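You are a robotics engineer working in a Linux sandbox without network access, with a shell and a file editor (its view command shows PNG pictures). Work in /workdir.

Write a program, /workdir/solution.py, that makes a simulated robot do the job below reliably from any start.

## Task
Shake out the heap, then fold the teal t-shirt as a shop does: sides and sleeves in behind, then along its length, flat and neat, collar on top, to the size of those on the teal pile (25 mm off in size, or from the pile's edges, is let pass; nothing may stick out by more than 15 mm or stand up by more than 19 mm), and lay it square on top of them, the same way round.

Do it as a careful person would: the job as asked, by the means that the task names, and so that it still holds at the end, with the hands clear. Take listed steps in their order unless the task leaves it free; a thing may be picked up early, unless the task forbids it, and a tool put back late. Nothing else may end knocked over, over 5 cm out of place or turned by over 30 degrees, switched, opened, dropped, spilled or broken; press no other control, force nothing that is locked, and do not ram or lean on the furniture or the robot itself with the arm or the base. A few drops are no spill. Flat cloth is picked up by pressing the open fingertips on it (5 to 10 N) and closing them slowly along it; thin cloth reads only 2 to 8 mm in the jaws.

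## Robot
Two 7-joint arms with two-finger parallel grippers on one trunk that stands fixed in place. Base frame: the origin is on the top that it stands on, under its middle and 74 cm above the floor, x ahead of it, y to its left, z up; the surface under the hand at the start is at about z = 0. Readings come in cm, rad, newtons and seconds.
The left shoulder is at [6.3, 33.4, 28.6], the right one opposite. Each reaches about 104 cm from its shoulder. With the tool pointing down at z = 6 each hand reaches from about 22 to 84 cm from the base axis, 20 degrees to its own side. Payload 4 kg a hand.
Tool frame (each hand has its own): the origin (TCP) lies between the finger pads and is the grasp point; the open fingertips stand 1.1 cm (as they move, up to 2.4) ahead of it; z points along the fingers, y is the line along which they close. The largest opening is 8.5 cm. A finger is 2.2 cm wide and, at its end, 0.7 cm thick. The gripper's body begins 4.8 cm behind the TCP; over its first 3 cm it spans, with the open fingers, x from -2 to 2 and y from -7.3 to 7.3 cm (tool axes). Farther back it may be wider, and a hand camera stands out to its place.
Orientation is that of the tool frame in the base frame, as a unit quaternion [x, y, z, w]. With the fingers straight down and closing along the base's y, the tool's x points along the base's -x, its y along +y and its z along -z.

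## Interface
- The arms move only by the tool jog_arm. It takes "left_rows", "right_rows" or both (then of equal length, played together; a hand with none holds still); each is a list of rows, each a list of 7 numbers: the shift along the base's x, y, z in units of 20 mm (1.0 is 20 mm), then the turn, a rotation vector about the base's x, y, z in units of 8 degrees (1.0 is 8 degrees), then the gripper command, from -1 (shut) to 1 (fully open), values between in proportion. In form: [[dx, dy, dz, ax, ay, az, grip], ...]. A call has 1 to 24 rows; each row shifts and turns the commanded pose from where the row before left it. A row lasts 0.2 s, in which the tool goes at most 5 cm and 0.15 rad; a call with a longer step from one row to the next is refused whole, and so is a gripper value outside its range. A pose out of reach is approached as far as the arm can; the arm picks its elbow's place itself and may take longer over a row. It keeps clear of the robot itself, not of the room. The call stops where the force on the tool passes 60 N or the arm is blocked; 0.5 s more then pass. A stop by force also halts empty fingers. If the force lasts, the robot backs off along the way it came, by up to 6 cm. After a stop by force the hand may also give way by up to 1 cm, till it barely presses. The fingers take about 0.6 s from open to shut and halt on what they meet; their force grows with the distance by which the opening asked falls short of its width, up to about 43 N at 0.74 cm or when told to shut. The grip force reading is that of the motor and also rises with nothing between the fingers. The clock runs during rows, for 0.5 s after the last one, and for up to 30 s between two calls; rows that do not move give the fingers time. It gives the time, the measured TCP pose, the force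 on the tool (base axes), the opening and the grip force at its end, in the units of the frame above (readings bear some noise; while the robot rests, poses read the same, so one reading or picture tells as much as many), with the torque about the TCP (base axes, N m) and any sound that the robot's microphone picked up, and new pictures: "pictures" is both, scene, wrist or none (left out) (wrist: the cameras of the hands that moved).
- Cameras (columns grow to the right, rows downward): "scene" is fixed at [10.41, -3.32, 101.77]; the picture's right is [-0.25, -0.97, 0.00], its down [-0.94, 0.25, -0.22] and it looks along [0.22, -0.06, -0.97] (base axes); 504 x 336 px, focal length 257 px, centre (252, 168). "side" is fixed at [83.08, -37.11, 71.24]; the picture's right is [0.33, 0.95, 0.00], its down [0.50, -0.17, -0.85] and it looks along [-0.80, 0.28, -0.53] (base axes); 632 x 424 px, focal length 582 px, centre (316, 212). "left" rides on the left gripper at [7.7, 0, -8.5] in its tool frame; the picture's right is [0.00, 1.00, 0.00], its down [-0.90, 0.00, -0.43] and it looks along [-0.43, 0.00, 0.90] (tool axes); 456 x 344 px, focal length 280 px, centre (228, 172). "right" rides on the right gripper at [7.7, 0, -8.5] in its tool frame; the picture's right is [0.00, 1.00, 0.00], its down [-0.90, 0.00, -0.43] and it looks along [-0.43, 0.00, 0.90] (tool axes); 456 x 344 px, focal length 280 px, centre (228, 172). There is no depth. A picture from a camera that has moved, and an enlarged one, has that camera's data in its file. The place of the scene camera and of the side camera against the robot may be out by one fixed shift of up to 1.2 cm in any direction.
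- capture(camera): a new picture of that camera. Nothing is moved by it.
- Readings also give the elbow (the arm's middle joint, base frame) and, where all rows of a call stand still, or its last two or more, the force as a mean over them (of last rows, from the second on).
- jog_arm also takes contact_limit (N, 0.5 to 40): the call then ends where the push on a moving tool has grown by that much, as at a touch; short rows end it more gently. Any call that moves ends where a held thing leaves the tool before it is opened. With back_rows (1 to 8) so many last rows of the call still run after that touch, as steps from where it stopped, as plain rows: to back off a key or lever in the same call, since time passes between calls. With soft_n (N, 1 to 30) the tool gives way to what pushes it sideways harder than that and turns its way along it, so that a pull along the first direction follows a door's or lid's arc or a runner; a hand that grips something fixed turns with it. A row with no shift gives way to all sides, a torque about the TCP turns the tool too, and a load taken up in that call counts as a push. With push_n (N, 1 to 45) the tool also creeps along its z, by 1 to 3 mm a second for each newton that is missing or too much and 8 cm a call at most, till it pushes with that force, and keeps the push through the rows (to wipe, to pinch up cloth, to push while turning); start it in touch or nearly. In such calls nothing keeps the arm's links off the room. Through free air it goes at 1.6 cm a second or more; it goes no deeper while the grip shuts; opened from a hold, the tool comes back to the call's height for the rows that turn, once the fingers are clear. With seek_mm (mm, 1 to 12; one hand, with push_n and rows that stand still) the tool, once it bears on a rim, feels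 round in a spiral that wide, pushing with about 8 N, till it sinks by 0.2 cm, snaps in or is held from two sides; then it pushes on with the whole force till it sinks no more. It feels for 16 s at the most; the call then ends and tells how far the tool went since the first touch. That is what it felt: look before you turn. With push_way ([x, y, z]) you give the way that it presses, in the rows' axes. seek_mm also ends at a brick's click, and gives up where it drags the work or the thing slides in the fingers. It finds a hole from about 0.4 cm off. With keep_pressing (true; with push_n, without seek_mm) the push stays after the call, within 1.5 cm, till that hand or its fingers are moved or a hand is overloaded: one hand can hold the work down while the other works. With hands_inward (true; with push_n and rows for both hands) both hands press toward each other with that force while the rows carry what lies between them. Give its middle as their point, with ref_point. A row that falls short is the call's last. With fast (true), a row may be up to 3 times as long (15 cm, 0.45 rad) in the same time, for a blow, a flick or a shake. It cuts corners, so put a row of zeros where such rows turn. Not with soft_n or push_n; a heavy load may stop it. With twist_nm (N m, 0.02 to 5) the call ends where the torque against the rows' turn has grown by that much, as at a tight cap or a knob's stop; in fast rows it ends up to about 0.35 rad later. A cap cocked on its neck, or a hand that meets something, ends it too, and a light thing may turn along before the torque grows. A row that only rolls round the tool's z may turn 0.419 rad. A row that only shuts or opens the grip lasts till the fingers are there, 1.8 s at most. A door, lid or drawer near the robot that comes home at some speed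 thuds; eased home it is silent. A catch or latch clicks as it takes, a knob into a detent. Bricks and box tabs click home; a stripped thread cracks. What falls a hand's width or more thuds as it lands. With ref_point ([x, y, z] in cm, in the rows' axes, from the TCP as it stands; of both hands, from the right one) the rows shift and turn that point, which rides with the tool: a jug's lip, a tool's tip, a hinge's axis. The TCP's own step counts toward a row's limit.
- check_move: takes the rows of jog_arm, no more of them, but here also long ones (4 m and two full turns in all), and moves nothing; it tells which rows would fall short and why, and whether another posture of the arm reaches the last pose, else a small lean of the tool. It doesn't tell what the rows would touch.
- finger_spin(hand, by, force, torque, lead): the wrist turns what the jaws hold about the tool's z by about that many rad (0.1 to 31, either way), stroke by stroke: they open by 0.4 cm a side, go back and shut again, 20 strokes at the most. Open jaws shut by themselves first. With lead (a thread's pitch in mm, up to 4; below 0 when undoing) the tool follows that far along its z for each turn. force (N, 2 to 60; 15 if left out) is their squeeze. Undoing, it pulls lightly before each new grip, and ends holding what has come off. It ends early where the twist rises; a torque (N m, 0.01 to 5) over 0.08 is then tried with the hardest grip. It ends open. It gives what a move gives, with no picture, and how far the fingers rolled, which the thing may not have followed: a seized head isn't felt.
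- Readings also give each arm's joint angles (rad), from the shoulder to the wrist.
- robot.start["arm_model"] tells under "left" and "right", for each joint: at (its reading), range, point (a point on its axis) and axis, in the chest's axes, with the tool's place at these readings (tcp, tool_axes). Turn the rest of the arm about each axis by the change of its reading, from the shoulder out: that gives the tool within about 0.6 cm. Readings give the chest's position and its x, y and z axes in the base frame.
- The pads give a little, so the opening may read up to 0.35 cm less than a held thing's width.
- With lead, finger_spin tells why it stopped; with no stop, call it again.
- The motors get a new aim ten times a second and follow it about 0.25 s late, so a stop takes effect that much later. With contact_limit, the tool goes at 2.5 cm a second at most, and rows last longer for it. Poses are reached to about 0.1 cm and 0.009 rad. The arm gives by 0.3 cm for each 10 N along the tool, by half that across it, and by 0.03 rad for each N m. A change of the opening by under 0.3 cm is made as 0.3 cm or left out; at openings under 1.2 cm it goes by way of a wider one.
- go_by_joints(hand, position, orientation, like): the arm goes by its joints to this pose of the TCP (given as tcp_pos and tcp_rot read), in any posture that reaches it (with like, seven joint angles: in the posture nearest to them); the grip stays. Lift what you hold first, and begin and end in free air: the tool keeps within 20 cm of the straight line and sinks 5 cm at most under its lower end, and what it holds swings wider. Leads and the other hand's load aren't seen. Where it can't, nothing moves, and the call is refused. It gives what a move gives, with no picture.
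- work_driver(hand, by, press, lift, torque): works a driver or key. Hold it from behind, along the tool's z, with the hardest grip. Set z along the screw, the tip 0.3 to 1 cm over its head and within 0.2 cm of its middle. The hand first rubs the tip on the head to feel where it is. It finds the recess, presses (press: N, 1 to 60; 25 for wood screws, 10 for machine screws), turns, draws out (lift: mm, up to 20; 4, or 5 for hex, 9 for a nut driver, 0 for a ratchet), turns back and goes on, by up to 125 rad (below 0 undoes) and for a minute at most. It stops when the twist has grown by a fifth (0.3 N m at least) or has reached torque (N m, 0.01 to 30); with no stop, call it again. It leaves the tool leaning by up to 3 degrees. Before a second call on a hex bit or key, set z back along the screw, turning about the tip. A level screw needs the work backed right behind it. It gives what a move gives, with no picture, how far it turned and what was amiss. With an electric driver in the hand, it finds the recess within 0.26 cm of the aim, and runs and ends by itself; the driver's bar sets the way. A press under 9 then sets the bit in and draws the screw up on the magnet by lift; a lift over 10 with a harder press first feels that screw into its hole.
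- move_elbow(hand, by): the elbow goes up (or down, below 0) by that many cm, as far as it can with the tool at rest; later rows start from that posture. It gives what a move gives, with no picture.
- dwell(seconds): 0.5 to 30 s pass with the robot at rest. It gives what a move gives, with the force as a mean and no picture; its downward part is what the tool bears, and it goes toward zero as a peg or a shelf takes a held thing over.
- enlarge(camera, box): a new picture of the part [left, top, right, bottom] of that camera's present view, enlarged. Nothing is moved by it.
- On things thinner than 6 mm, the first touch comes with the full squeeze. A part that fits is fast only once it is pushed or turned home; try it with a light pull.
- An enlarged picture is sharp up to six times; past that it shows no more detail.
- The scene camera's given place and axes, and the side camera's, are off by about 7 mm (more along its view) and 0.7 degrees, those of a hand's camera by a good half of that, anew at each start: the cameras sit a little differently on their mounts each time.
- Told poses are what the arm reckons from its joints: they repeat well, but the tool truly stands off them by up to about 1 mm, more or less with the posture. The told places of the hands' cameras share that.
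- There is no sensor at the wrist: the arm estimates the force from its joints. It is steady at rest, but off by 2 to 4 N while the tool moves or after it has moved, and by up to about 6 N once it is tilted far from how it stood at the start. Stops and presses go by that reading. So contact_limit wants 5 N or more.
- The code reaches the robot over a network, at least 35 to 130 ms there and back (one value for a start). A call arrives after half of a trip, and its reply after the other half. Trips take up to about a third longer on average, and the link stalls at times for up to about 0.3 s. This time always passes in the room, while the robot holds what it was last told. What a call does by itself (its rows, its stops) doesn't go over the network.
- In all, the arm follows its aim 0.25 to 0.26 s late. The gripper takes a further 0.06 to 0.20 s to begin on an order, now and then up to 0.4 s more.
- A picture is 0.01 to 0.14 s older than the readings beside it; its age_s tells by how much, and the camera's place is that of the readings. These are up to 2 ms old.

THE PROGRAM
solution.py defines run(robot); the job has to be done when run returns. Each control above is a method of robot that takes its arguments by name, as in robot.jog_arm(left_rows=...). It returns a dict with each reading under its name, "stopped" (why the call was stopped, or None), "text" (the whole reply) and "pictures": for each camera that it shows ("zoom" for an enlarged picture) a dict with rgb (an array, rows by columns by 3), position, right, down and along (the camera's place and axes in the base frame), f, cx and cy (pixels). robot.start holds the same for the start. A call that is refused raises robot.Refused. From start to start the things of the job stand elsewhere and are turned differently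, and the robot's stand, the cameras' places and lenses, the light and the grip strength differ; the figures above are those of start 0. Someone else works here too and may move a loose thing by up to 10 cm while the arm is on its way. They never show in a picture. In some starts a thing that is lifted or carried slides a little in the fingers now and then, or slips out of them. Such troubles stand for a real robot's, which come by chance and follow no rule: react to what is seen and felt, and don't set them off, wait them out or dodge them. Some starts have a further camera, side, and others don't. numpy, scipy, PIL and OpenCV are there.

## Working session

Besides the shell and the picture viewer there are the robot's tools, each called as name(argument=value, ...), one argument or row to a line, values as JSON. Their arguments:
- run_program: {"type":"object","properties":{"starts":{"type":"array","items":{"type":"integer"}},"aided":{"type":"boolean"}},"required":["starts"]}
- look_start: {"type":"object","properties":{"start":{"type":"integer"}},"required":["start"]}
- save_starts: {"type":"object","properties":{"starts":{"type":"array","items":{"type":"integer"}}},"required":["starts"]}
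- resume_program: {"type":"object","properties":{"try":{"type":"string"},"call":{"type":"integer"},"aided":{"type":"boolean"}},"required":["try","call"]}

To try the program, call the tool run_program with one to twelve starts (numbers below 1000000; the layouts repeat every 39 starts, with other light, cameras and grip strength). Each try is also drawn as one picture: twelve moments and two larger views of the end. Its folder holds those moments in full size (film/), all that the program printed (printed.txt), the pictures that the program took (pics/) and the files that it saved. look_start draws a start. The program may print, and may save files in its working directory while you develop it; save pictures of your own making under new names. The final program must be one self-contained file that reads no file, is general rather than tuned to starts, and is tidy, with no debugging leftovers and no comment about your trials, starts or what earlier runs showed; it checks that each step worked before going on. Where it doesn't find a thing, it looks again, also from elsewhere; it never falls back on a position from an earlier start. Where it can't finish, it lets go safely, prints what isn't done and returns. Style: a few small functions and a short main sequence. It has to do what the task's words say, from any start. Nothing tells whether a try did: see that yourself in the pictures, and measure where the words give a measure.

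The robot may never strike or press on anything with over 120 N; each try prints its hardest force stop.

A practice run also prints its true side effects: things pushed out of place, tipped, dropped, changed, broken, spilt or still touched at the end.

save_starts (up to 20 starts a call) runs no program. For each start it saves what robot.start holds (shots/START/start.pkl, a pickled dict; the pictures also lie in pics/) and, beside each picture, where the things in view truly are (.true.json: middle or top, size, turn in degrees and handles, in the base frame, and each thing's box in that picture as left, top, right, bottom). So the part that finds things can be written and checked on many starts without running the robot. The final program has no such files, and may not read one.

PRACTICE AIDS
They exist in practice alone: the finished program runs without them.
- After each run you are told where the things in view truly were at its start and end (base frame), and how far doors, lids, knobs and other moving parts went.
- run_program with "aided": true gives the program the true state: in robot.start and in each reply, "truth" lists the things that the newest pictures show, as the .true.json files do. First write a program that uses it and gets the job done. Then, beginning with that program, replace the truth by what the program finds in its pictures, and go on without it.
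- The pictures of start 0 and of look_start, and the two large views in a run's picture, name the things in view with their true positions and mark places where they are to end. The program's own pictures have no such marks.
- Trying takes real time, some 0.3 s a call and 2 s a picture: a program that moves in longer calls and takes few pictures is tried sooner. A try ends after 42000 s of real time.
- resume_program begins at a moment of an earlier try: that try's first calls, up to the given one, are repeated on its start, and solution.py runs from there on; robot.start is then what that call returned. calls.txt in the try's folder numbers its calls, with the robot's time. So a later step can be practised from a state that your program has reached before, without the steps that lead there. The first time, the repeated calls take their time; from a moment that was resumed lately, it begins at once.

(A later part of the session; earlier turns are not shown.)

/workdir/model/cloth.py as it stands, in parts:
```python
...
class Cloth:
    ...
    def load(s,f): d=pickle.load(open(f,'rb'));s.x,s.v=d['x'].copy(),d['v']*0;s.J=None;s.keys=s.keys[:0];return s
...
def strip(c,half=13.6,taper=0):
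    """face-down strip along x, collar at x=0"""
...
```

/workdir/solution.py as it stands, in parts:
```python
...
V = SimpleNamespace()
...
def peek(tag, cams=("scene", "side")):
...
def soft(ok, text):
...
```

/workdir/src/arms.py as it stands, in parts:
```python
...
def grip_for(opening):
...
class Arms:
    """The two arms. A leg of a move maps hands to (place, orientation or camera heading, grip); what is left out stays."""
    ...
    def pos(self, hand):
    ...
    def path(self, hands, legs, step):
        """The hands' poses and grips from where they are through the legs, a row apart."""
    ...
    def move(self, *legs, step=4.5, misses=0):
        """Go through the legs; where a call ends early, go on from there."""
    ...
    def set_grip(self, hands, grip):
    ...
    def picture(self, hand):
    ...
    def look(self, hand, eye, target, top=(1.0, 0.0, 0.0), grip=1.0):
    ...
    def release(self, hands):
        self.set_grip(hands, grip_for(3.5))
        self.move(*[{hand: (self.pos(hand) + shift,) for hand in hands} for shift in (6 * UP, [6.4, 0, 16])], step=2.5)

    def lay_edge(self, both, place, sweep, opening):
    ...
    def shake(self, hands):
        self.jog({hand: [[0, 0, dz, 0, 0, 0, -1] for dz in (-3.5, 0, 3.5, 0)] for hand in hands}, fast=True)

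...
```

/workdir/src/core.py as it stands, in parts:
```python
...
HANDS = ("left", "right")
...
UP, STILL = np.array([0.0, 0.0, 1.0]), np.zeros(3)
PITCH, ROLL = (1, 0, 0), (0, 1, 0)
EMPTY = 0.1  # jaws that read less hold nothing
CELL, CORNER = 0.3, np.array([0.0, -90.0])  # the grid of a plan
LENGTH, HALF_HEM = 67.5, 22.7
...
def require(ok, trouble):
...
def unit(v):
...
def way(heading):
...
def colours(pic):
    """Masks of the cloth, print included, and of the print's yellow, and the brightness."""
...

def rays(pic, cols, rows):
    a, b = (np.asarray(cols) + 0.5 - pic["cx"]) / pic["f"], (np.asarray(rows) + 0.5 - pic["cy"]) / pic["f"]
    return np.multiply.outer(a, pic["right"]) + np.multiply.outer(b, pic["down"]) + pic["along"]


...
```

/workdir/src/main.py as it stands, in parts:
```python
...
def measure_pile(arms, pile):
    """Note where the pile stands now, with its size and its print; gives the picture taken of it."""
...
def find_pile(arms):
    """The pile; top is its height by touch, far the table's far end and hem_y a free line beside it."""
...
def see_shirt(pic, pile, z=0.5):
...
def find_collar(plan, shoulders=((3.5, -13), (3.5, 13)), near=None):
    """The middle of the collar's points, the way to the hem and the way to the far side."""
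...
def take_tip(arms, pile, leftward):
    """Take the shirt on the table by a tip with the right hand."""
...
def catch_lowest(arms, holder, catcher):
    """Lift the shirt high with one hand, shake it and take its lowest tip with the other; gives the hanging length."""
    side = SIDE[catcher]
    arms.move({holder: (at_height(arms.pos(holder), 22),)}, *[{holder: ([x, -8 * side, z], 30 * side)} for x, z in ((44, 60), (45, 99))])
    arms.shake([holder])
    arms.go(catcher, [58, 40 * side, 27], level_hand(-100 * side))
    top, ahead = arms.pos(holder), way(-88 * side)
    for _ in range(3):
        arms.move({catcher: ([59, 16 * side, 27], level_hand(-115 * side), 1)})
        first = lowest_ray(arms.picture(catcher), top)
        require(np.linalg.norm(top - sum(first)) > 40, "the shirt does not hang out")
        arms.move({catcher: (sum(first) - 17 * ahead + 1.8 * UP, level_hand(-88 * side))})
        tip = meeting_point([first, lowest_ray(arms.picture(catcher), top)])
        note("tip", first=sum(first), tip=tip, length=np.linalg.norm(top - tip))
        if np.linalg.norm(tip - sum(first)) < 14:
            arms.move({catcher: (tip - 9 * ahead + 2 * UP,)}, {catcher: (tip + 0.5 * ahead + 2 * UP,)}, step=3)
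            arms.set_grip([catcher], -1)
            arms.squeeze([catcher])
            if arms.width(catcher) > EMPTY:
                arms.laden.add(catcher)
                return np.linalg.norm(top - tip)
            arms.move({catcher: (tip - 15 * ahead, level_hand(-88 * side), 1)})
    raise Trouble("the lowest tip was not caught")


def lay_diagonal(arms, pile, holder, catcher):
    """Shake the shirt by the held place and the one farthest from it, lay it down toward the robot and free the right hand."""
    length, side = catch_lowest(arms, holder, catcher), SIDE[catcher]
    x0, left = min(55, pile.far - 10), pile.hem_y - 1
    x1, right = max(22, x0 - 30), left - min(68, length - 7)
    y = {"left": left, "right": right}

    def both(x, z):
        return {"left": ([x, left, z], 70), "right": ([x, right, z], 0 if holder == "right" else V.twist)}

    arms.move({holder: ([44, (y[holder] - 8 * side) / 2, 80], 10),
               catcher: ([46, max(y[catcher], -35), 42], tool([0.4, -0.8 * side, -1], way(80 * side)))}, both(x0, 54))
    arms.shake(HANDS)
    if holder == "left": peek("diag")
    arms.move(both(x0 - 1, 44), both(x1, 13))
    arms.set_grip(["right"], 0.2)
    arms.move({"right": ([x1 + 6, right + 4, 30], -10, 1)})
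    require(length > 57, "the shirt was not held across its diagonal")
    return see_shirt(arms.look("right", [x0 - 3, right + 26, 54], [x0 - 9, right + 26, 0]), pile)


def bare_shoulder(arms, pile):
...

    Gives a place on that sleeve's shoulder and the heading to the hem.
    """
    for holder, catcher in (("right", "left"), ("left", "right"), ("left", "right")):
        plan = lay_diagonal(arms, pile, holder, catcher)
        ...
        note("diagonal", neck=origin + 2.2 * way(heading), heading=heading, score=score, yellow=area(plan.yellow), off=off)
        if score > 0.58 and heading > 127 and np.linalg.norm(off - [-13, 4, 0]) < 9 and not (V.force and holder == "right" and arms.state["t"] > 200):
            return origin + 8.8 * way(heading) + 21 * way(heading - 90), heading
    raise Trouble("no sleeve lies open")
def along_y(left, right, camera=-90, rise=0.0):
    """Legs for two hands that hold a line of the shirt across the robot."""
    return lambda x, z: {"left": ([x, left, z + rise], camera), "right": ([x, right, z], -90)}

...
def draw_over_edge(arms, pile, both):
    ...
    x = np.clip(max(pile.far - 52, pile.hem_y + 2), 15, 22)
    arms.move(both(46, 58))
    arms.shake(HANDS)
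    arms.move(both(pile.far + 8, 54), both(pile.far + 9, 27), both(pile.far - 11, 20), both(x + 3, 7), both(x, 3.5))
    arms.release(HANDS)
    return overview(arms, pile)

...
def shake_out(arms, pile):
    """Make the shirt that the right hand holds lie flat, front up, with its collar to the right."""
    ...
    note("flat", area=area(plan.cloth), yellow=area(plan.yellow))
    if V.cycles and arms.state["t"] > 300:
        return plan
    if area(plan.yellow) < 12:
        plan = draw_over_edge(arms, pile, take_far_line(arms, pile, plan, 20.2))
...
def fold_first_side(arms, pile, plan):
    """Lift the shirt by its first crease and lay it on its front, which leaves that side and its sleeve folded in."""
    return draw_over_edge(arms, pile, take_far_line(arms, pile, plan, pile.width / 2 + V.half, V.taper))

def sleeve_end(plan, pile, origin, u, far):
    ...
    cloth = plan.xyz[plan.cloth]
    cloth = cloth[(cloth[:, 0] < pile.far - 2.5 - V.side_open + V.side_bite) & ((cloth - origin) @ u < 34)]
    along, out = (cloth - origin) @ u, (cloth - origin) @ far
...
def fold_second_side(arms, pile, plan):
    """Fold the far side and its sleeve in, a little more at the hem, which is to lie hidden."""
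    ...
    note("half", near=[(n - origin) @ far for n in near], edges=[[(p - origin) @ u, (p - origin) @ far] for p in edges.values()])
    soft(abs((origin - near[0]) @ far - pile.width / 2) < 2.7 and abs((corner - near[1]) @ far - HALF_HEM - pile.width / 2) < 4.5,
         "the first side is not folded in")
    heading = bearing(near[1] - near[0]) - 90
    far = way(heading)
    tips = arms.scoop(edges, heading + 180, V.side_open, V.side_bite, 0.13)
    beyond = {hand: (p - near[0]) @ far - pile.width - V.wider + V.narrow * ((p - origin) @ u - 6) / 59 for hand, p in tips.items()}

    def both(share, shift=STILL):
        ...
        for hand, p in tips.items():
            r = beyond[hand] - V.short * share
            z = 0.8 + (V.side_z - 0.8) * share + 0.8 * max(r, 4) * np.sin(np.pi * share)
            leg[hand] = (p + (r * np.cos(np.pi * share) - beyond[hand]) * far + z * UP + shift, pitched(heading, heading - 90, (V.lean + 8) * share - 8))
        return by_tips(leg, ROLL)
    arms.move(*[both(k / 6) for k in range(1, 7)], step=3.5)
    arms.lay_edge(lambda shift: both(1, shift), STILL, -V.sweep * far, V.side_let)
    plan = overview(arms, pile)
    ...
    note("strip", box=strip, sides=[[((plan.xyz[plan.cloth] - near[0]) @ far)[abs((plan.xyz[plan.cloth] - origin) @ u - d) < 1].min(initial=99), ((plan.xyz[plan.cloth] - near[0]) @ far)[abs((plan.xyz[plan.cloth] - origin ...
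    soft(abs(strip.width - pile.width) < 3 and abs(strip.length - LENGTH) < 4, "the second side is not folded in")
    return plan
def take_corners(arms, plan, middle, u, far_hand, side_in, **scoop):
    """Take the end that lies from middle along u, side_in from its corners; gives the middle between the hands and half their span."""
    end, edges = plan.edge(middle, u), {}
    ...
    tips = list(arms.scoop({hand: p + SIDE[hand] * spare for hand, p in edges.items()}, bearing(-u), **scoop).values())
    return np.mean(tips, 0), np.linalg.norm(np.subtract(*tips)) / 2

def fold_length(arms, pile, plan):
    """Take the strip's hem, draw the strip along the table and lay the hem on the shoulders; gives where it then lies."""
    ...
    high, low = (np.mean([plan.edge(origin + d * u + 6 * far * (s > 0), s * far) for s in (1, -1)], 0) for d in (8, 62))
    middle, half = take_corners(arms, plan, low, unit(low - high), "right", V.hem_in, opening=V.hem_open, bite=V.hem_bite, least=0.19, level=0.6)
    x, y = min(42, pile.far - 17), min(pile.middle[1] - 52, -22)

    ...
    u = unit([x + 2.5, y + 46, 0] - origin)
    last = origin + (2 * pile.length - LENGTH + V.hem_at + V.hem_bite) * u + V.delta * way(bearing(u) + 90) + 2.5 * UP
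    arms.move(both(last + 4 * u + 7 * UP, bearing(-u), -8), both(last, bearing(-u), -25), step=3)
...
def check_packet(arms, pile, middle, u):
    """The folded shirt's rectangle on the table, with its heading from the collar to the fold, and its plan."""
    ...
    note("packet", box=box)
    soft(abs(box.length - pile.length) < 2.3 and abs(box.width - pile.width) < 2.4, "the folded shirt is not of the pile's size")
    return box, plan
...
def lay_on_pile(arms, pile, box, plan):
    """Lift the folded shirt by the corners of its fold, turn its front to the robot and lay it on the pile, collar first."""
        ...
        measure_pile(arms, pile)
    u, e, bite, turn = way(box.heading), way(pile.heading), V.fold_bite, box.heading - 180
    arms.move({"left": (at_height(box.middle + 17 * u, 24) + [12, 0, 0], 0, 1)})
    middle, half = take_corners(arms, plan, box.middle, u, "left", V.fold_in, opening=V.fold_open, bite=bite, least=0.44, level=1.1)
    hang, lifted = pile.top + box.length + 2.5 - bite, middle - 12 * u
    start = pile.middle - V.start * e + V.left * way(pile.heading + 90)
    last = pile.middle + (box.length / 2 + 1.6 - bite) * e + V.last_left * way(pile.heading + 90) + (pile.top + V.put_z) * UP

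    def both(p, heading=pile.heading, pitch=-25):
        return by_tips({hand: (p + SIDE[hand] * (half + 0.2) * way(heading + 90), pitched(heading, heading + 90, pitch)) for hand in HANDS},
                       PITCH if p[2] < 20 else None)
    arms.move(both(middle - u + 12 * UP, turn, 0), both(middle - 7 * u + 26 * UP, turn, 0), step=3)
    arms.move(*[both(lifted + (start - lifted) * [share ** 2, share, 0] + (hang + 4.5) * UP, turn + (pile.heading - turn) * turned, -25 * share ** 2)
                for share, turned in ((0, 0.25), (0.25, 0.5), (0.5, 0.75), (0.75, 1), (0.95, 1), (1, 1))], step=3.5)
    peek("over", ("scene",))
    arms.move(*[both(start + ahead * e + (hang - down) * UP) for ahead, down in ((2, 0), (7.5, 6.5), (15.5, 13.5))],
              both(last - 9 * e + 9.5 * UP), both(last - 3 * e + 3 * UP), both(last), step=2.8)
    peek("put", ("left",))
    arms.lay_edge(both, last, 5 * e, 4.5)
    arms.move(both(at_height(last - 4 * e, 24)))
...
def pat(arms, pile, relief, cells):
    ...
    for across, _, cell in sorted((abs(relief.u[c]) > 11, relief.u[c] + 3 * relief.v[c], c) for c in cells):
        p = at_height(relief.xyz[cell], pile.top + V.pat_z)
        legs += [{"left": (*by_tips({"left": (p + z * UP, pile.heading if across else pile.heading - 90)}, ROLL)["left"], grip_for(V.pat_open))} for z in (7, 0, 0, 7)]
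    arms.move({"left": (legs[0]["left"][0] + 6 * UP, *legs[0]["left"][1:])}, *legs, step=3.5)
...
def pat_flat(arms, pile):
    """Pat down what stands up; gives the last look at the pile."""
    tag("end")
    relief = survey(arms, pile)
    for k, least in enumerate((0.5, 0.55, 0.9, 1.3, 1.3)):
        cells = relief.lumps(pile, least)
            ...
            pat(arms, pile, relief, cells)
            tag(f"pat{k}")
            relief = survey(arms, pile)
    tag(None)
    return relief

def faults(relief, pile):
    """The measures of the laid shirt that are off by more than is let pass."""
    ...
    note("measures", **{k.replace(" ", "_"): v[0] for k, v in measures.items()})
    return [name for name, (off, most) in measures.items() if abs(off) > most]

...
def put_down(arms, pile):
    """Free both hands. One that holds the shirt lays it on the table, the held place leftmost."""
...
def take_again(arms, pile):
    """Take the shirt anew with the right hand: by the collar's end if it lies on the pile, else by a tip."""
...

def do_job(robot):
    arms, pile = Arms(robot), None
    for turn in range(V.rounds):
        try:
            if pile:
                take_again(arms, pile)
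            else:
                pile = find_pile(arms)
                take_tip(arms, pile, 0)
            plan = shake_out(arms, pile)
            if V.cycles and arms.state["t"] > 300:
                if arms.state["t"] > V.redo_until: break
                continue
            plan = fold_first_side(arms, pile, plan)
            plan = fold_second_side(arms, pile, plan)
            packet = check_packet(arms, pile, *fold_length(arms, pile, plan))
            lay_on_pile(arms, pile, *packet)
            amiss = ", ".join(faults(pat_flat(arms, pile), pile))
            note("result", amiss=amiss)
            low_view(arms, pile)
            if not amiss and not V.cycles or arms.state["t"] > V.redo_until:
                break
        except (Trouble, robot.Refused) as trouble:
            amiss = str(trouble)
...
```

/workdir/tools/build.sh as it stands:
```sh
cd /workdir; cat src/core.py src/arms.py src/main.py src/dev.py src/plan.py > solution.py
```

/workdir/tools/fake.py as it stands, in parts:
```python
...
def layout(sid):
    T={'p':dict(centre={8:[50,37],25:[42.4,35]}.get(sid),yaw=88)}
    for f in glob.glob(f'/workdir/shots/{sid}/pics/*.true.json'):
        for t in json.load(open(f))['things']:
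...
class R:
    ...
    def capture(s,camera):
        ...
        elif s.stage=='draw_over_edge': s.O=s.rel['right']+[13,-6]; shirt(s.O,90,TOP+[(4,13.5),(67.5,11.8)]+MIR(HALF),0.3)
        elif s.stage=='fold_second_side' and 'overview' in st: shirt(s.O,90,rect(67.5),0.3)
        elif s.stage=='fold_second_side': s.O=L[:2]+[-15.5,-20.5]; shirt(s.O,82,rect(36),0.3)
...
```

```bash
cd /workdir && mkdir -p old/src20 && cp src/{core,arms,main,dev,plan}.py old/src20/ && python - <<'E'
import re
def sub(path, pairs):
    s = open(path).read()
    for a, b in pairs:
        assert s.count(a) == 1, (path, s.count(a), a)
        s = s.replace(a, b)
    open(path, 'w').write(s)

sub('src/arms.py', [
('''        self.set_grip(hands, grip_for(3.5))
        self.move(*[{hand: (self.pos(hand) + shift,) for hand in hands} for shift in (6 * UP, [6.4, 0, 16])], step=2.5)
''', '''        """Let go and draw back, shaking off a corner that stays caught in the left fingers."""
        self.set_grip(hands, grip_for(3.5))
        self.move({hand: (self.pos(hand) + 6 * UP,) for hand in hands}, {hand: (self.pos(hand) + [6.4, 0, 16], 0) for hand in hands}, step=2.5)
        for opening in (8.5, 2.0, 8.5):
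            if "left" in hands and cloth_in_fingers(self.picture("left")):
                note("SNAG")
                self.set_grip(["left"], grip_for(opening))
                self.shake(["left"])
            else:
                return
'''),
('[[0, 0, dz, 0, 0, 0, -1] for dz', '[[0, 0, dz, 0, 0, 0, self.grip[hand]] for dz'),
])
sub('src/core.py', [
('''def rays(pic, cols, rows):''', '''def cloth_in_fingers(pic):
    """Whether a hand's picture shows cloth behind its fingertips."""
    top, left, right = np.int32([pic["cy"] + 0.3 * pic["f"], pic["cx"] - 0.35 * pic["f"], pic["cx"] + 0.35 * pic["f"]])
    return colours(pic)[0][top:, left:right].mean() > 0.08


def rays(pic, cols, rows):'''),
])
sub('src/main.py', [
('{catcher: (tip + 0.5 * ahead + 2 * UP,)}', '{catcher: (tip - 0.5 * ahead + 2 * UP,)}'),
('0 if holder == "right" else V.twist)', '0)'),
('''    if holder == "left": peek("diag")\n''', ''),
('(("right", "left"), ("left", "right"), ("left", "right"))', '(("right", "left"), ("left", "right"))'),
(''' and not (V.force and holder == "right" and arms.state["t"] > 200)''', ''),
('''    return lambda x, z: {"left": ([x, left, z + rise], camera), "right": ([x, right, z], -90)}''',
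 '''    return lambda x, z, back=0.0: {"left": ([x, left, z + rise], camera), "right": ([x - back, right, z], -90)}'''),
('''    arms.move(both(46, 58))
    arms.shake(HANDS)
    arms.move(both(pile.far + 8, 54), both(pile.far + 9, 27), both(pile.far - 11, 20), both(x + 3, 7), both(x, 3.5))
''', '''    arms.move(both(46, 58))
    arms.shake(HANDS)
    back = np.clip(min(x + 52 - pile.far, (-51 - arms.pos("right")[1]) / 2), 0, 3.5)
    arms.move(both(pile.far + 8, 54), both(pile.far + 9, 27), both(pile.far - 11, 20), both(x + 3, 7, back), both(x, 3.5, back))
'''),
('''    if V.cycles and arms.state["t"] > 300:
        return plan
''', ''),
('pile.width / 2 + V.half, V.taper', 'pile.width / 2 + 0.2, 2.4'),
('pile.far - 2.5 - V.side_open + V.side_bite', 'pile.far - 2.7'),
('''    soft(abs((origin - near[0]) @ far - pile.width / 2) < 2.7 and abs((corner - near[1]) @ far - HALF_HEM - pile.width / 2) < 4.5,
         "the first side is not folded in")''', '''    require(abs((origin - near[0]) @ far - pile.width / 2) < 3.5 and abs((corner - near[1]) @ far - HALF_HEM - pile.width / 2) < 6,
            "the first side is not folded in")'''),
('V.side_open, V.side_bite, 0.13)', 'opening=4.6, bite=3.3, least=0.13)'),
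('- V.wider + V.narrow *', '- 0.2 + 3.5 *'),
('V.short * share', '0.8 * share'),
('(V.side_z - 0.8) * share', '1.5 * share'),
('(V.lean + 8) * share', '33 * share'),
('-V.sweep * far, V.side_let)', '-5 * far, 4.0)'),
('''    soft(abs(strip.width - pile.width) < 3 and abs(strip.length - LENGTH) < 4,''', '''    require(abs(strip.width - pile.width) < 5 and abs(strip.length - LENGTH) < 5,'''),
('''    middle, half = take_corners(arms, plan, low, unit(low - high), "right", V.hem_in, opening=V.hem_open, bite=V.hem_bite, least=0.19, level=0.6)
''', '''    hem = see_shirt(arms.look("left", low + [6, 4, 42], low + [-1, 4, 0]), pile)
    middle, across = take_corners(arms, hem, low, unit(low - high), "right", 2.7, opening=4.0, bite=3.2, least=0.19, level=0.6)
    half = np.linalg.norm(across) / 2
'''),
('LENGTH + V.hem_at + V.hem_bite) * u + V.delta * way', 'LENGTH + 3.7) * u + 1.0 * way'),
('''gives the middle between the hands and half their span."""''', '''gives the middle between the hands and the way from right to left."""'''),
('''    return np.mean(tips, 0), np.linalg.norm(np.subtract(*tips)) / 2''', '''    return np.mean(tips, 0), np.subtract(*tips)'''),
('''    soft(abs(box.length - pile.length) < 2.3 and abs(box.width - pile.width) < 2.4,''', '''    require(abs(box.length - pile.length) < 5 and abs(box.width - pile.width) < 5,'''),
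('''    u, e, bite, turn = way(box.heading), way(pile.heading), V.fold_bite, box.heading - 180
''', '''    u, e, bite, turn = way(box.heading), way(pile.heading), 4.0, box.heading - 180
    collar = find_collar(plan, ((3.0, -12), (3.0, 12)))[0]
'''),
('''    middle, half = take_corners(arms, plan, box.middle, u, "left", V.fold_in, opening=V.fold_open, bite=bite, least=0.44, level=1.1)
    hang, lifted = pile.top + box.length + 2.5 - bite, middle - 12 * u
    start = pile.middle - V.start * e + V.left * way(pile.heading + 90)
    last = pile.middle + (box.length / 2 + 1.6 - bite) * e + V.last_left * way(pile.heading + 90) + (pile.top + V.put_z) * UP

    def both(p, heading=pile.heading, pitch=-25):
''', '''    middle, across = take_corners(arms, plan, box.middle, u, "left", 3.3, opening=6.0, bite=bite, least=0.44, level=1.1)
    half, skew = np.linalg.norm(across) / 2, np.clip((collar - middle) @ unit(across), -2.5, 2.5)
    hang, lifted, square = pile.top + box.length + 2.5 - bite, middle - 12 * u, pile.heading + 2.4 * skew - 2
    start = pile.middle - 17 * e - (0.7 * skew + 0.2) * way(pile.heading + 90)
    last = pile.middle + (box.length / 2 + 1.6 - bite) * e - 0.3 * way(pile.heading + 90) + (pile.top + 2) * UP
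    note("skew", skew=skew, square=square)

    def both(p, heading=square, pitch=-25):
'''),
('turn + (pile.heading - turn) * turned', 'turn + (square - turn) * turned'),
('''    peek("over", ("scene",))\n''', ''),
('''    peek("put", ("left",))\n''', ''),
('pile.top + V.pat_z)', 'pile.top + 0.9)'),
('grip_for(V.pat_open)', 'grip_for(4.5)'),
('''    tag("end")\n''', ''), ('''            tag(f"pat{k}")\n''', ''), ('''    tag(None)\n''', ''),
('for k, least in enumerate((0.5, 0.55, 0.9, 1.3, 1.3)):', 'for least in (0.5, 0.55, 0.9, 1.3, 1.3):'),
])
s = open('src/main.py').read()
s = s[:s.index('def do_job')] + '''def do_job(robot):
    arms, pile = Arms(robot), None
    for _ in range(ROUNDS):
        try:
            if pile:
                take_again(arms, pile)
            else:
                pile = find_pile(arms)
                take_tip(arms, pile, 0)
            plan = shake_out(arms, pile)
            plan = fold_first_side(arms, pile, plan)
            plan = fold_second_side(arms, pile, plan)
            packet = check_packet(arms, pile, *fold_length(arms, pile, plan))
            lay_on_pile(arms, pile, *packet)
            amiss = faults(pat_flat(arms, pile), pile)
            break
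        except (Trouble, robot.Refused) as trouble:
            amiss = [str(trouble)]
            note("TROUBLE", amiss=amiss[0])
    with suppress(Trouble, robot.Refused):
        put_down(arms, pile)
    print("Not done: " + "; ".join(amiss) if amiss else "The shirt lies folded on the pile.")
'''
s = s.replace('return [name for name, (off, most) in measures.items() if abs(off) > most]', 'return [f"the {name} is off by {abs(off):.1f}" for name, (off, most) in measures.items() if abs(off) > most]')
open('src/main.py', 'w').write(s)
sub('src/core.py', [('EMPTY = 0.1', 'ROUNDS = 3  # how often the job is begun at the most\nEMPTY = 0.1')])
E
grep -n "V\.\|soft\|peek\|tag(" src/core.py src/arms.py src/main.py
cat > src/dev.py <<'E'


# ================================================================ development only
import sys, time
def L(*a):
    with open("log.txt", "a") as f: print(*a, file=f)
def fmt(x):
    if isinstance(x, SimpleNamespace): return "{" + " ".join(f"{k}={fmt(v)}" for k, v in vars(x).items()) + "}"
    try: return str(np.round(np.asarray(x, float), 2 if np.ndim(x) == 0 else 1).tolist())
    except Exception: return str(x)
def note(tag, **k):
    L("##", tag, " ".join(f"{a}={fmt(b)}" for a, b in k.items()))
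    if tag == "pile":
        L("## true", [(t["centre"], t["yaw"]) for t in SPY.piles or []])
    if tag == "TROUBLE":
        print("trouble:", k["amiss"], SPY.last["t"])
        for c in ("scene", "side"):
            with suppress(SPY.Refused): SPY.capture(camera=c)
        if SPY.last["t"] > 520: raise SystemExit
class Spy:
    def __init__(s, robot):
        s.r = robot; s.start = robot.start; s.Refused = robot.Refused; s.n = 0; s.t0 = time.time(); s.truth = None; s.piles = None; s.last = robot.start
    def __getattr__(s, name):
        def call(**k):
            fr, st = sys._getframe(1), []
            while fr and fr.f_code.co_name not in ("run", "do_job"):
                st.append(fr.f_code.co_name); fr = fr.f_back
            st = [x for x in st[::-1] if x not in ("jog", "picture", "search", "shake_out", "fold_first_side", "<listcomp>")]
            r = getattr(s.r, name)(**k); s.n += 1
            T = r.get("truth") or []
            for t in T:
                if t["name"] == "teal t-shirt": s.truth = t
            P = [t for t in T if t["name"].startswith("folded")]
            if P: s.piles = P
            if name in ("capture", "enlarge"):
                tag = "-".join(st[:2]) + "_" + k["camera"]
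                t = s.truth
                L(f"{s.n} PIC {tag}", *([t["own_corners"], "neck", t["neck"], "open", t["lies_open"], "top", t["top_z"], "box", t["corners"]] if t else []))
            else:
                s.last = r
                L(f"{s.n} {'/'.join(st)} t={r['t']} real={time.time()-s.t0:.0f}", *[f"| {r[h+'_tcp_pos']} F{r[h+'_force']} w{r[h+'_width']}/{r[h+'_grasp_force']} q{np.round(r[h+'_joint angles'][:3], 1).tolist()}" for h in HANDS], "STOP " + r["stopped"] if r.get("stopped") else "")
            return r
        return call
def run(robot):
    global SPY
    SPY = Spy(robot)
    with suppress(SystemExit):
        do_job(SPY)
E
echo 'cd /workdir; cat src/core.py src/arms.py src/main.py src/dev.py > solution.py' > tools/build.sh
sh tools/build.sh; sed -i "/os.environ.get('PLAN')/d" tools/fake.py; time python tools/fake.py 0 19 21 2 8 13 23 12
```

```text
Not done: the length is off by 2.5
start 0 time 356 lay_on_pile
    ('lay_on_pile', 'q2 left') (-0.36, [20.0, 34.0, 47.0])
trouble: the shirt is not in sight 185.9
trouble: the shirt is not in sight 366.3
trouble: the shirt is not in sight 546.7
start 19 time 547 fold_second_side
    ('shake_out/take_shoulder/bare_shoulder', 'q2 right') (-0.27, [31.0, -39.0, 40.0])
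Not done: the length is off by 2.7
start 21 time 355 lay_on_pile
    ('lay_on_pile', 'q2 left') (-0.29, [23.0, 31.0, 47.0])
trouble: the shirt is not in sight 188.3
trouble: the shirt is not in sight 371.3
trouble: the shirt is not in sight 554.3
start 2 time 554 fold_second_side
    ('shake_out/take_shoulder/bare_shoulder', 'q2 right') (-0.27, [31.0, -40.0, 40.0])
trouble: the shirt is not in sight 186.6
trouble: the shirt is not in sight 369.8
trouble: the shirt is not in sight 553.0
start 8 time 553 fold_second_side
    ('shake_out/take_shoulder/bare_shoulder', 'q2 right') (-0.26, [32.0, -36.0, 42.0])
Not done: the length is off by 2.7
start 13 time 354 lay_on_pile
Not done: the length is off by 2.6
start 23 time 354 lay_on_pile
trouble: the shirt is not in sight 186.1
trouble: the shirt is not in sight 368.1
trouble: the shirt is not in sight 550.1
start 12 time 550 fold_second_side
    ('shake_out/take_shoulder/bare_shoulder', 'q2 right') (-0.25, [33.0, -36.0, 43.0])
real	0m38.810s
user	0m37.538s
sys	0m0.856s
```

```bash
cd /workdir && sed -i "s/s.stage=='fold_second_side' and 'overview' in st/s.stage=='fold_second_side' and 'look' in st/" tools/fake.py && python tools/fake.py 0 19 2 8 6 3 12 21; grep -E "SNAG|skew|corners" /tmp/dry/log.txt | grep "##"; grep -E "release|fold_length/look" /tmp/dry/log.txt | cut -c1-200
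python - <<'E'
import sys,glob; sys.path.insert(0,'/workdir/tools')
from rp import *
G={}; exec(open('/workdir/src/core.py').read(),G)
# false alarms: the dark fingers over a bare background
v=[]
for f in sorted(glob.glob('/workdir/shots/*/pics/000_right.png')+glob.glob('/workdir/runs/0[12]*/pics/000_right.png')):
    p=load(f); t,l,r=np.int32([p["cy"]+0.3*p["f"],p["cx"]-0.35*p["f"],p["cx"]+0.35*p["f"]]); v.append((round(G['colours'](p)[0][t:,l:r].mean(),2),p['f'],p['rgb'].shape))
print(sorted(set(v))[-12:], len(v))
E
```

```text
Not done: the length is off by 2.5
start 0 time 356 lay_on_pile
    ('lay_on_pile', 'q2 left') (-0.36, [20.0, 34.0, 47.0])
Not done: the length is off by 2.6
start 19 time 360 lay_on_pile
Not done: the length is off by 2.6
start 2 time 360 lay_on_pile
Not done: the length is off by 2.6
start 8 time 358 lay_on_pile
Not done: the length is off by 2.6
start 6 time 360 lay_on_pile
Not done: the length is off by 2.6
start 3 time 360 lay_on_pile
Not done: the length is off by 2.6
start 12 time 359 lay_on_pile
    ('fold_length/take_corners/scoop', 'arms') (2.98, [[16.0, 3.0, 3.0], [35.0, 3.0, 3.0], 40, 39])
Not done: the length is off by 2.7
start 21 time 355 lay_on_pile
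    ('lay_on_pile', 'q2 left') (-0.29, [23.0, 31.0, 47.0])
## corners edges=[[15.4, -4.9, 0.0], [33.8, -4.9, 0.0]]
## corners edges=[[50.1, -0.3, 0.0], [31.3, 2.2, 0.0]]
## skew skew=-0.3 square=-6.61
51 draw_over_edge/release/set_grip t=89.5 real=1 | [15.001, -4.01, 5.003] F[0.0, 0.0, 0.0] w3.5/30 q[1.3, 0.6, 0.0] | [11.5, -62.004, 3.503] F[0.0, 0.0, 0.0] w3.5/30 q[-1.4, 0.5, 0.0] 
52 draw_over_edge/release/move t=93.0 real=1 | [21.397, -4.01, 20.999] F[0.0, 0.0, 0.0] w3.5/30 q[1.2, 0.3, 0.0] | [17.896, -62.004, 19.499] F[0.0, 0.0, 0.0] w3.5/30 q[-1.2, 0.2, 0.0] 
53 PIC draw_over_edge-release_left
67 draw_over_edge/release/set_grip t=120.0 real=1 | [15.001, -5.51, 3.503] F[0.0, 0.0, 0.0] w3.5/30 q[1.3, 0.6, 0.0] | [11.5, -63.831, 3.503] F[0.0, 0.0, 0.0] w3.5/30 q[-1.4, 0.5, 0.0] 
68 draw_over_edge/release/move t=123.5 real=1 | [21.397, -5.51, 19.499] F[0.0, 0.0, 0.0] w3.5/30 q[1.2, 0.4, 0.0] | [17.896, -63.831, 19.499] F[0.0, 0.0, 0.0] w3.5/30 q[-1.2, 0.2, 0.0] 
69 PIC draw_over_edge-release_left
83 draw_over_edge/release/set_grip t=150.5 real=2 | [15.001, -5.51, 3.503] F[0.0, 0.0, 0.0] w3.5/30 q[1.3, 0.6, 0.0] | [11.5, -66.417, 3.503] F[0.0, 0.0, 0.0] w3.5/30 q[-1.4, 0.6, 0.0] 
84 draw_over_edge/release/move t=154.0 real=2 | [21.397, -5.51, 19.499] F[0.0, 0.0, 0.0] w3.5/30 q[1.2, 0.4, 0.0] | [17.896, -66.417, 19.499] F[0.0, 0.0, 0.0] w3.5/30 q[-1.2, 0.2, 0.0] 
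85 PIC draw_over_edge-release_left
101 fold_length/look/move t=185.4 real=2 | [25.499, -6.444, 31.702] F[0.0, 0.0, 0.0] w8.5/30 q[1.3, 0.3, 0.0] | [46.0, -40.0, 36.0] F[0.0, 0.0, 0.0] w0.4/30 q[-0.2, 0.2, 0.0] 
[(np.float64(0.0), 279.6, (344, 456, 3)), (np.float64(0.01), 279.6, (344, 456, 3))] 135
```

```bash
cd /workdir && sh tools/build.sh && python -c "import ast;ast.parse(open('solution.py').read());print('ok')" && python - <<'E'
import numpy as np
G={}; exec(open('/workdir/src/core.py').read(),G)
for p in ([21.4,-5.5,19.5],[21.4,-1,19.5],[21.4,6.8,21],[23.3,12.4,19.5],[23.3,13.9,21],[26.4,13.9,21],[26.4,-6,19.5]):
    p=np.array(p); R=G['aim']('left',p,0); eye=p+R.apply([7.7,0,-8.5]); out=[]
    for a,b in ((-.35,.3),(.35,.3),(-.35,.61),(.35,.61)):
        d=R.apply(a*np.array([0,1,0])+b*np.array([-.9023,0,-.4311])+[-.4311,0,.9023]); out.append((eye-d*eye[2]/d[2])[:2].round(0).tolist())
    print(p,R.apply([0,0,1]).round(2),out)
E
sed -n '/^def lay_on_pile/,/^def pat(/p' src/main.py; tail -25 runs/020_start99/printed.txt | cut -c1-300; tail -3 runs/020_start99/calls.txt | cut -c1-300
```

```text
ok
[21.4 -5.5 19.5] [ 0.  0. -1.] [[4.0, 7.0], [4.0, -18.0], [-14.0, 10.0], [-14.0, -21.0]]
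[21.4 -1.  19.5] [ 0.  0. -1.] [[4.0, 12.0], [4.0, -14.0], [-14.0, 14.0], [-14.0, -16.0]]
[21.4  6.8 21. ] [ 0.  0. -1.] [[2.0, 20.0], [2.0, -7.0], [-16.0, 23.0], [-16.0, -9.0]]
[23.3 12.4 19.5] [ 0.  0. -1.] [[6.0, 25.0], [6.0, -0.0], [-12.0, 28.0], [-12.0, -3.0]]
[23.3 13.9 21. ] [ 0.  0. -1.] [[4.0, 27.0], [4.0, 1.0], [-14.0, 30.0], [-14.0, -2.0]]
[26.4 13.9 21. ] [ 0.  0. -1.] [[7.0, 27.0], [7.0, 1.0], [-11.0, 30.0], [-11.0, -2.0]]
[26.4 -6.  19.5] [ 0.  0. -1.] [[9.0, 7.0], [9.0, -19.0], [-9.0, 9.0], [-9.0, -21.0]]
def lay_on_pile(arms, pile, box, plan):
    """Lift the folded shirt by the corners of its fold, turn its front to the robot and lay it on the pile, collar first."""
    with suppress(Trouble):
        measure_pile(arms, pile)
    u, e, bite, turn = way(box.heading), way(pile.heading), 4.0, box.heading - 180
    collar = find_collar(plan, ((3.0, -12), (3.0, 12)))[0]
    arms.move({"left": (at_height(box.middle + 17 * u, 24) + [12, 0, 0], 0, 1)})
    middle, across = take_corners(arms, plan, box.middle, u, "left", 3.3, opening=6.0, bite=bite, least=0.44, level=1.1)
    half, skew = np.linalg.norm(across) / 2, np.clip((collar - middle) @ unit(across), -2.5, 2.5)
    hang, lifted, square = pile.top + box.length + 2.5 - bite, middle - 12 * u, pile.heading + 2.4 * skew - 2
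    start = pile.middle - 17 * e - (0.7 * skew + 0.2) * way(pile.heading + 90)
    last = pile.middle + (box.length / 2 + 1.6 - bite) * e - 0.3 * way(pile.heading + 90) + (pile.top + 2) * UP
    note("skew", skew=skew, square=square)

    def both(p, heading=square, pitch=-25):
        return by_tips({hand: (p + SIDE[hand] * (half + 0.2) * way(heading + 90), pitched(heading, heading + 90, pitch)) for hand in HANDS},
                       PITCH if p[2] < 20 else None)

    arms.move(both(middle - u + 12 * UP, turn, 0), both(middle - 7 * u + 26 * UP, turn, 0), step=3)
    arms.move(*[both(lifted + (start - lifted) * [share ** 2, share, 0] + (hang + 4.5) * UP, turn + (square - turn) * turned, -25 * share ** 2)
                for share, turned in ((0, 0.25), (0.25, 0.5), (0.5, 0.75), (0.75, 1), (0.95, 1), (1, 1))], step=3.5)
    arms.move(*[both(start + ahead * e + (hang - down) * UP) for ahead, down in ((2, 0), (7.5, 6.5), (15.5, 13.5))],
              both(last - 9 * e + 9.5 * UP), both(last - 3 * e + 3 * UP), both(last), step=2.8)
    arms.lay_edge(both, last, 5 * e, 4.5)
    arms.move(both(at_height(last - 4 * e, 24)))
    arms.move({"right": ([42, -25, 35], 10, 1), "left": ([42, pile.middle[1] + 4, 35], 0, 1)})


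def pat(arms, pile, relief, cells):
trouble: no sleeve lies open
trouble: no sleeve lies open
Not done: no sleeve lies open
352 794.0 s jog_arm
353 794.7 s jog_arm
354 795.5 s go_by_joints
```

```bash
cd /workdir && python - <<'E'
s=open('src/main.py').read()
a='''    with suppress(Trouble):
        measure_pile(arms, pile)
    u, e, bite, turn = way(box.heading), way(pile.heading), 4.0, box.heading - 180
    collar = find_collar(plan, ((3.0, -12), (3.0, 12)))[0]
'''
b='''    with suppress(Trouble):
        measure_pile(arms, pile)
    u, e, bite, turn = way(box.heading), way(pile.heading), 4.0, box.heading - 180
    collar = box.middle - box.length / 2 * u
    with suppress(Trouble):
        collar = find_collar(plan, ((3.0, -12), (3.0, 12)))[0]
'''
assert a in s; open('src/main.py','w').write(s.replace(a,b))
import glob,json
for sid in range(39):
    T={}
    for f in glob.glob(f'shots/{sid}/pics/*.true.json'):
        for t in json.load(open(f))['things']:
            if t['name']=='teal t-shirt': T['s']=t['centre'][:2]
            elif t['name'].startswith('folded') and t['centre'][2]>2: T['p']=(t['centre'][:2],t['yaw'])
    print(sid,T.get('p'),T.get('s'),end=' | ' if sid%2==0 else '\n')
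E
sh tools/build.sh; python tools/fake.py 0 8
```

```text
0 ([36.9, 24.4], 90.0) [18.2, -11.7] | 1 ([50.3, 30.3], 89.0) [26.4, -3.8]
2 ([46.4, 39.9], 94.0) [21.3, 5.7] | 3 ([48.7, 39.5], 86.0) [27.3, 5.2]
4 ([46.4, 29.7], 90.0) [29.0, -6.5] | 5 ([48.3, 39.8], 94.0) [35.9, 4.1]
6 ([52.2, 39.5], 91.0) [25.0, 5.4] | 7 ([44.4, 30.3], 96.0) [21.0, -4.1]
8 None [57.8, -12.2] | 9 ([44.9, 25.1], 96.0) [24.8, -9.6]
10 ([41.9, 19.5], 92.0) [23.7, -15.8] | 11 ([50.7, 22.2], 96.0) [57.7, -27.2]
12 ([40.0, 30.3], 93.0) [25.8, -6.4] | 13 ([49.8, 22.4], 97.0) [53.2, -28.8]
14 ([48.7, 23.4], 91.0) [53.2, -28.9] | 15 ([47.2, 34.5], 91.0) [26.1, 0.1]
16 ([52.2, 29.5], 91.0) [31.6, -6.3] | 17 ([49.2, 29.3], 84.0) [30.1, -5.1]
18 ([48.9, 20.0], 90.0) [27.8, -16.2] | 19 ([41.4, 40.4], 93.0) [17.0, 4.4]
20 ([46.5, 25.2], 91.0) [21.6, -11.3] | 21 ([39.0, 20.0], 86.0) [22.0, -16.5]
22 ([40.2, 19.7], 90.0) [23.0, -16.1] | 23 ([50.3, 20.2], 92.0) [34.7, -15.7]
24 ([44.6, 23.8], 87.0) [26.8, -11.7] | 25 None [48.2, -13.9]
26 ([50.7, 39.2], 89.0) [26.1, 4.7] | 27 ([40.9, 19.7], 93.0) [19.4, -16.4]
28 ([47.2, 24.5], 91.0) [24.2, -10.3] | 29 ([45.2, 25.0], 95.0) [28.7, -11.4]
30 ([48.3, 29.9], 81.0) [28.5, -6.2] | 31 ([41.3, 25.3], 92.0) [17.0, -10.0]
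32 ([47.2, 29.5], 91.0) [21.8, -6.3] | 33 ([40.5, 29.3], 89.0) [19.6, -5.0]
34 ([48.9, 19.9], 88.0) [29.7, -15.2] | 35 ([47.2, 24.5], 91.0) [27.8, -11.1]
36 ([52.2, 19.8], 92.0) [29.3, -16.4] | 37 ([42.2, 29.5], 91.0) [22.5, -5.5]
38 ([49.1, 19.2], 84.0) [32.4, -15.5] | Not done: the length is off by 2.5
start 0 time 356 lay_on_pile
    ('lay_on_pile', 'q2 left') (-0.36, [20.0, 34.0, 47.0])
Not done: the length is off by 2.6
start 8 time 358 lay_on_pile
```

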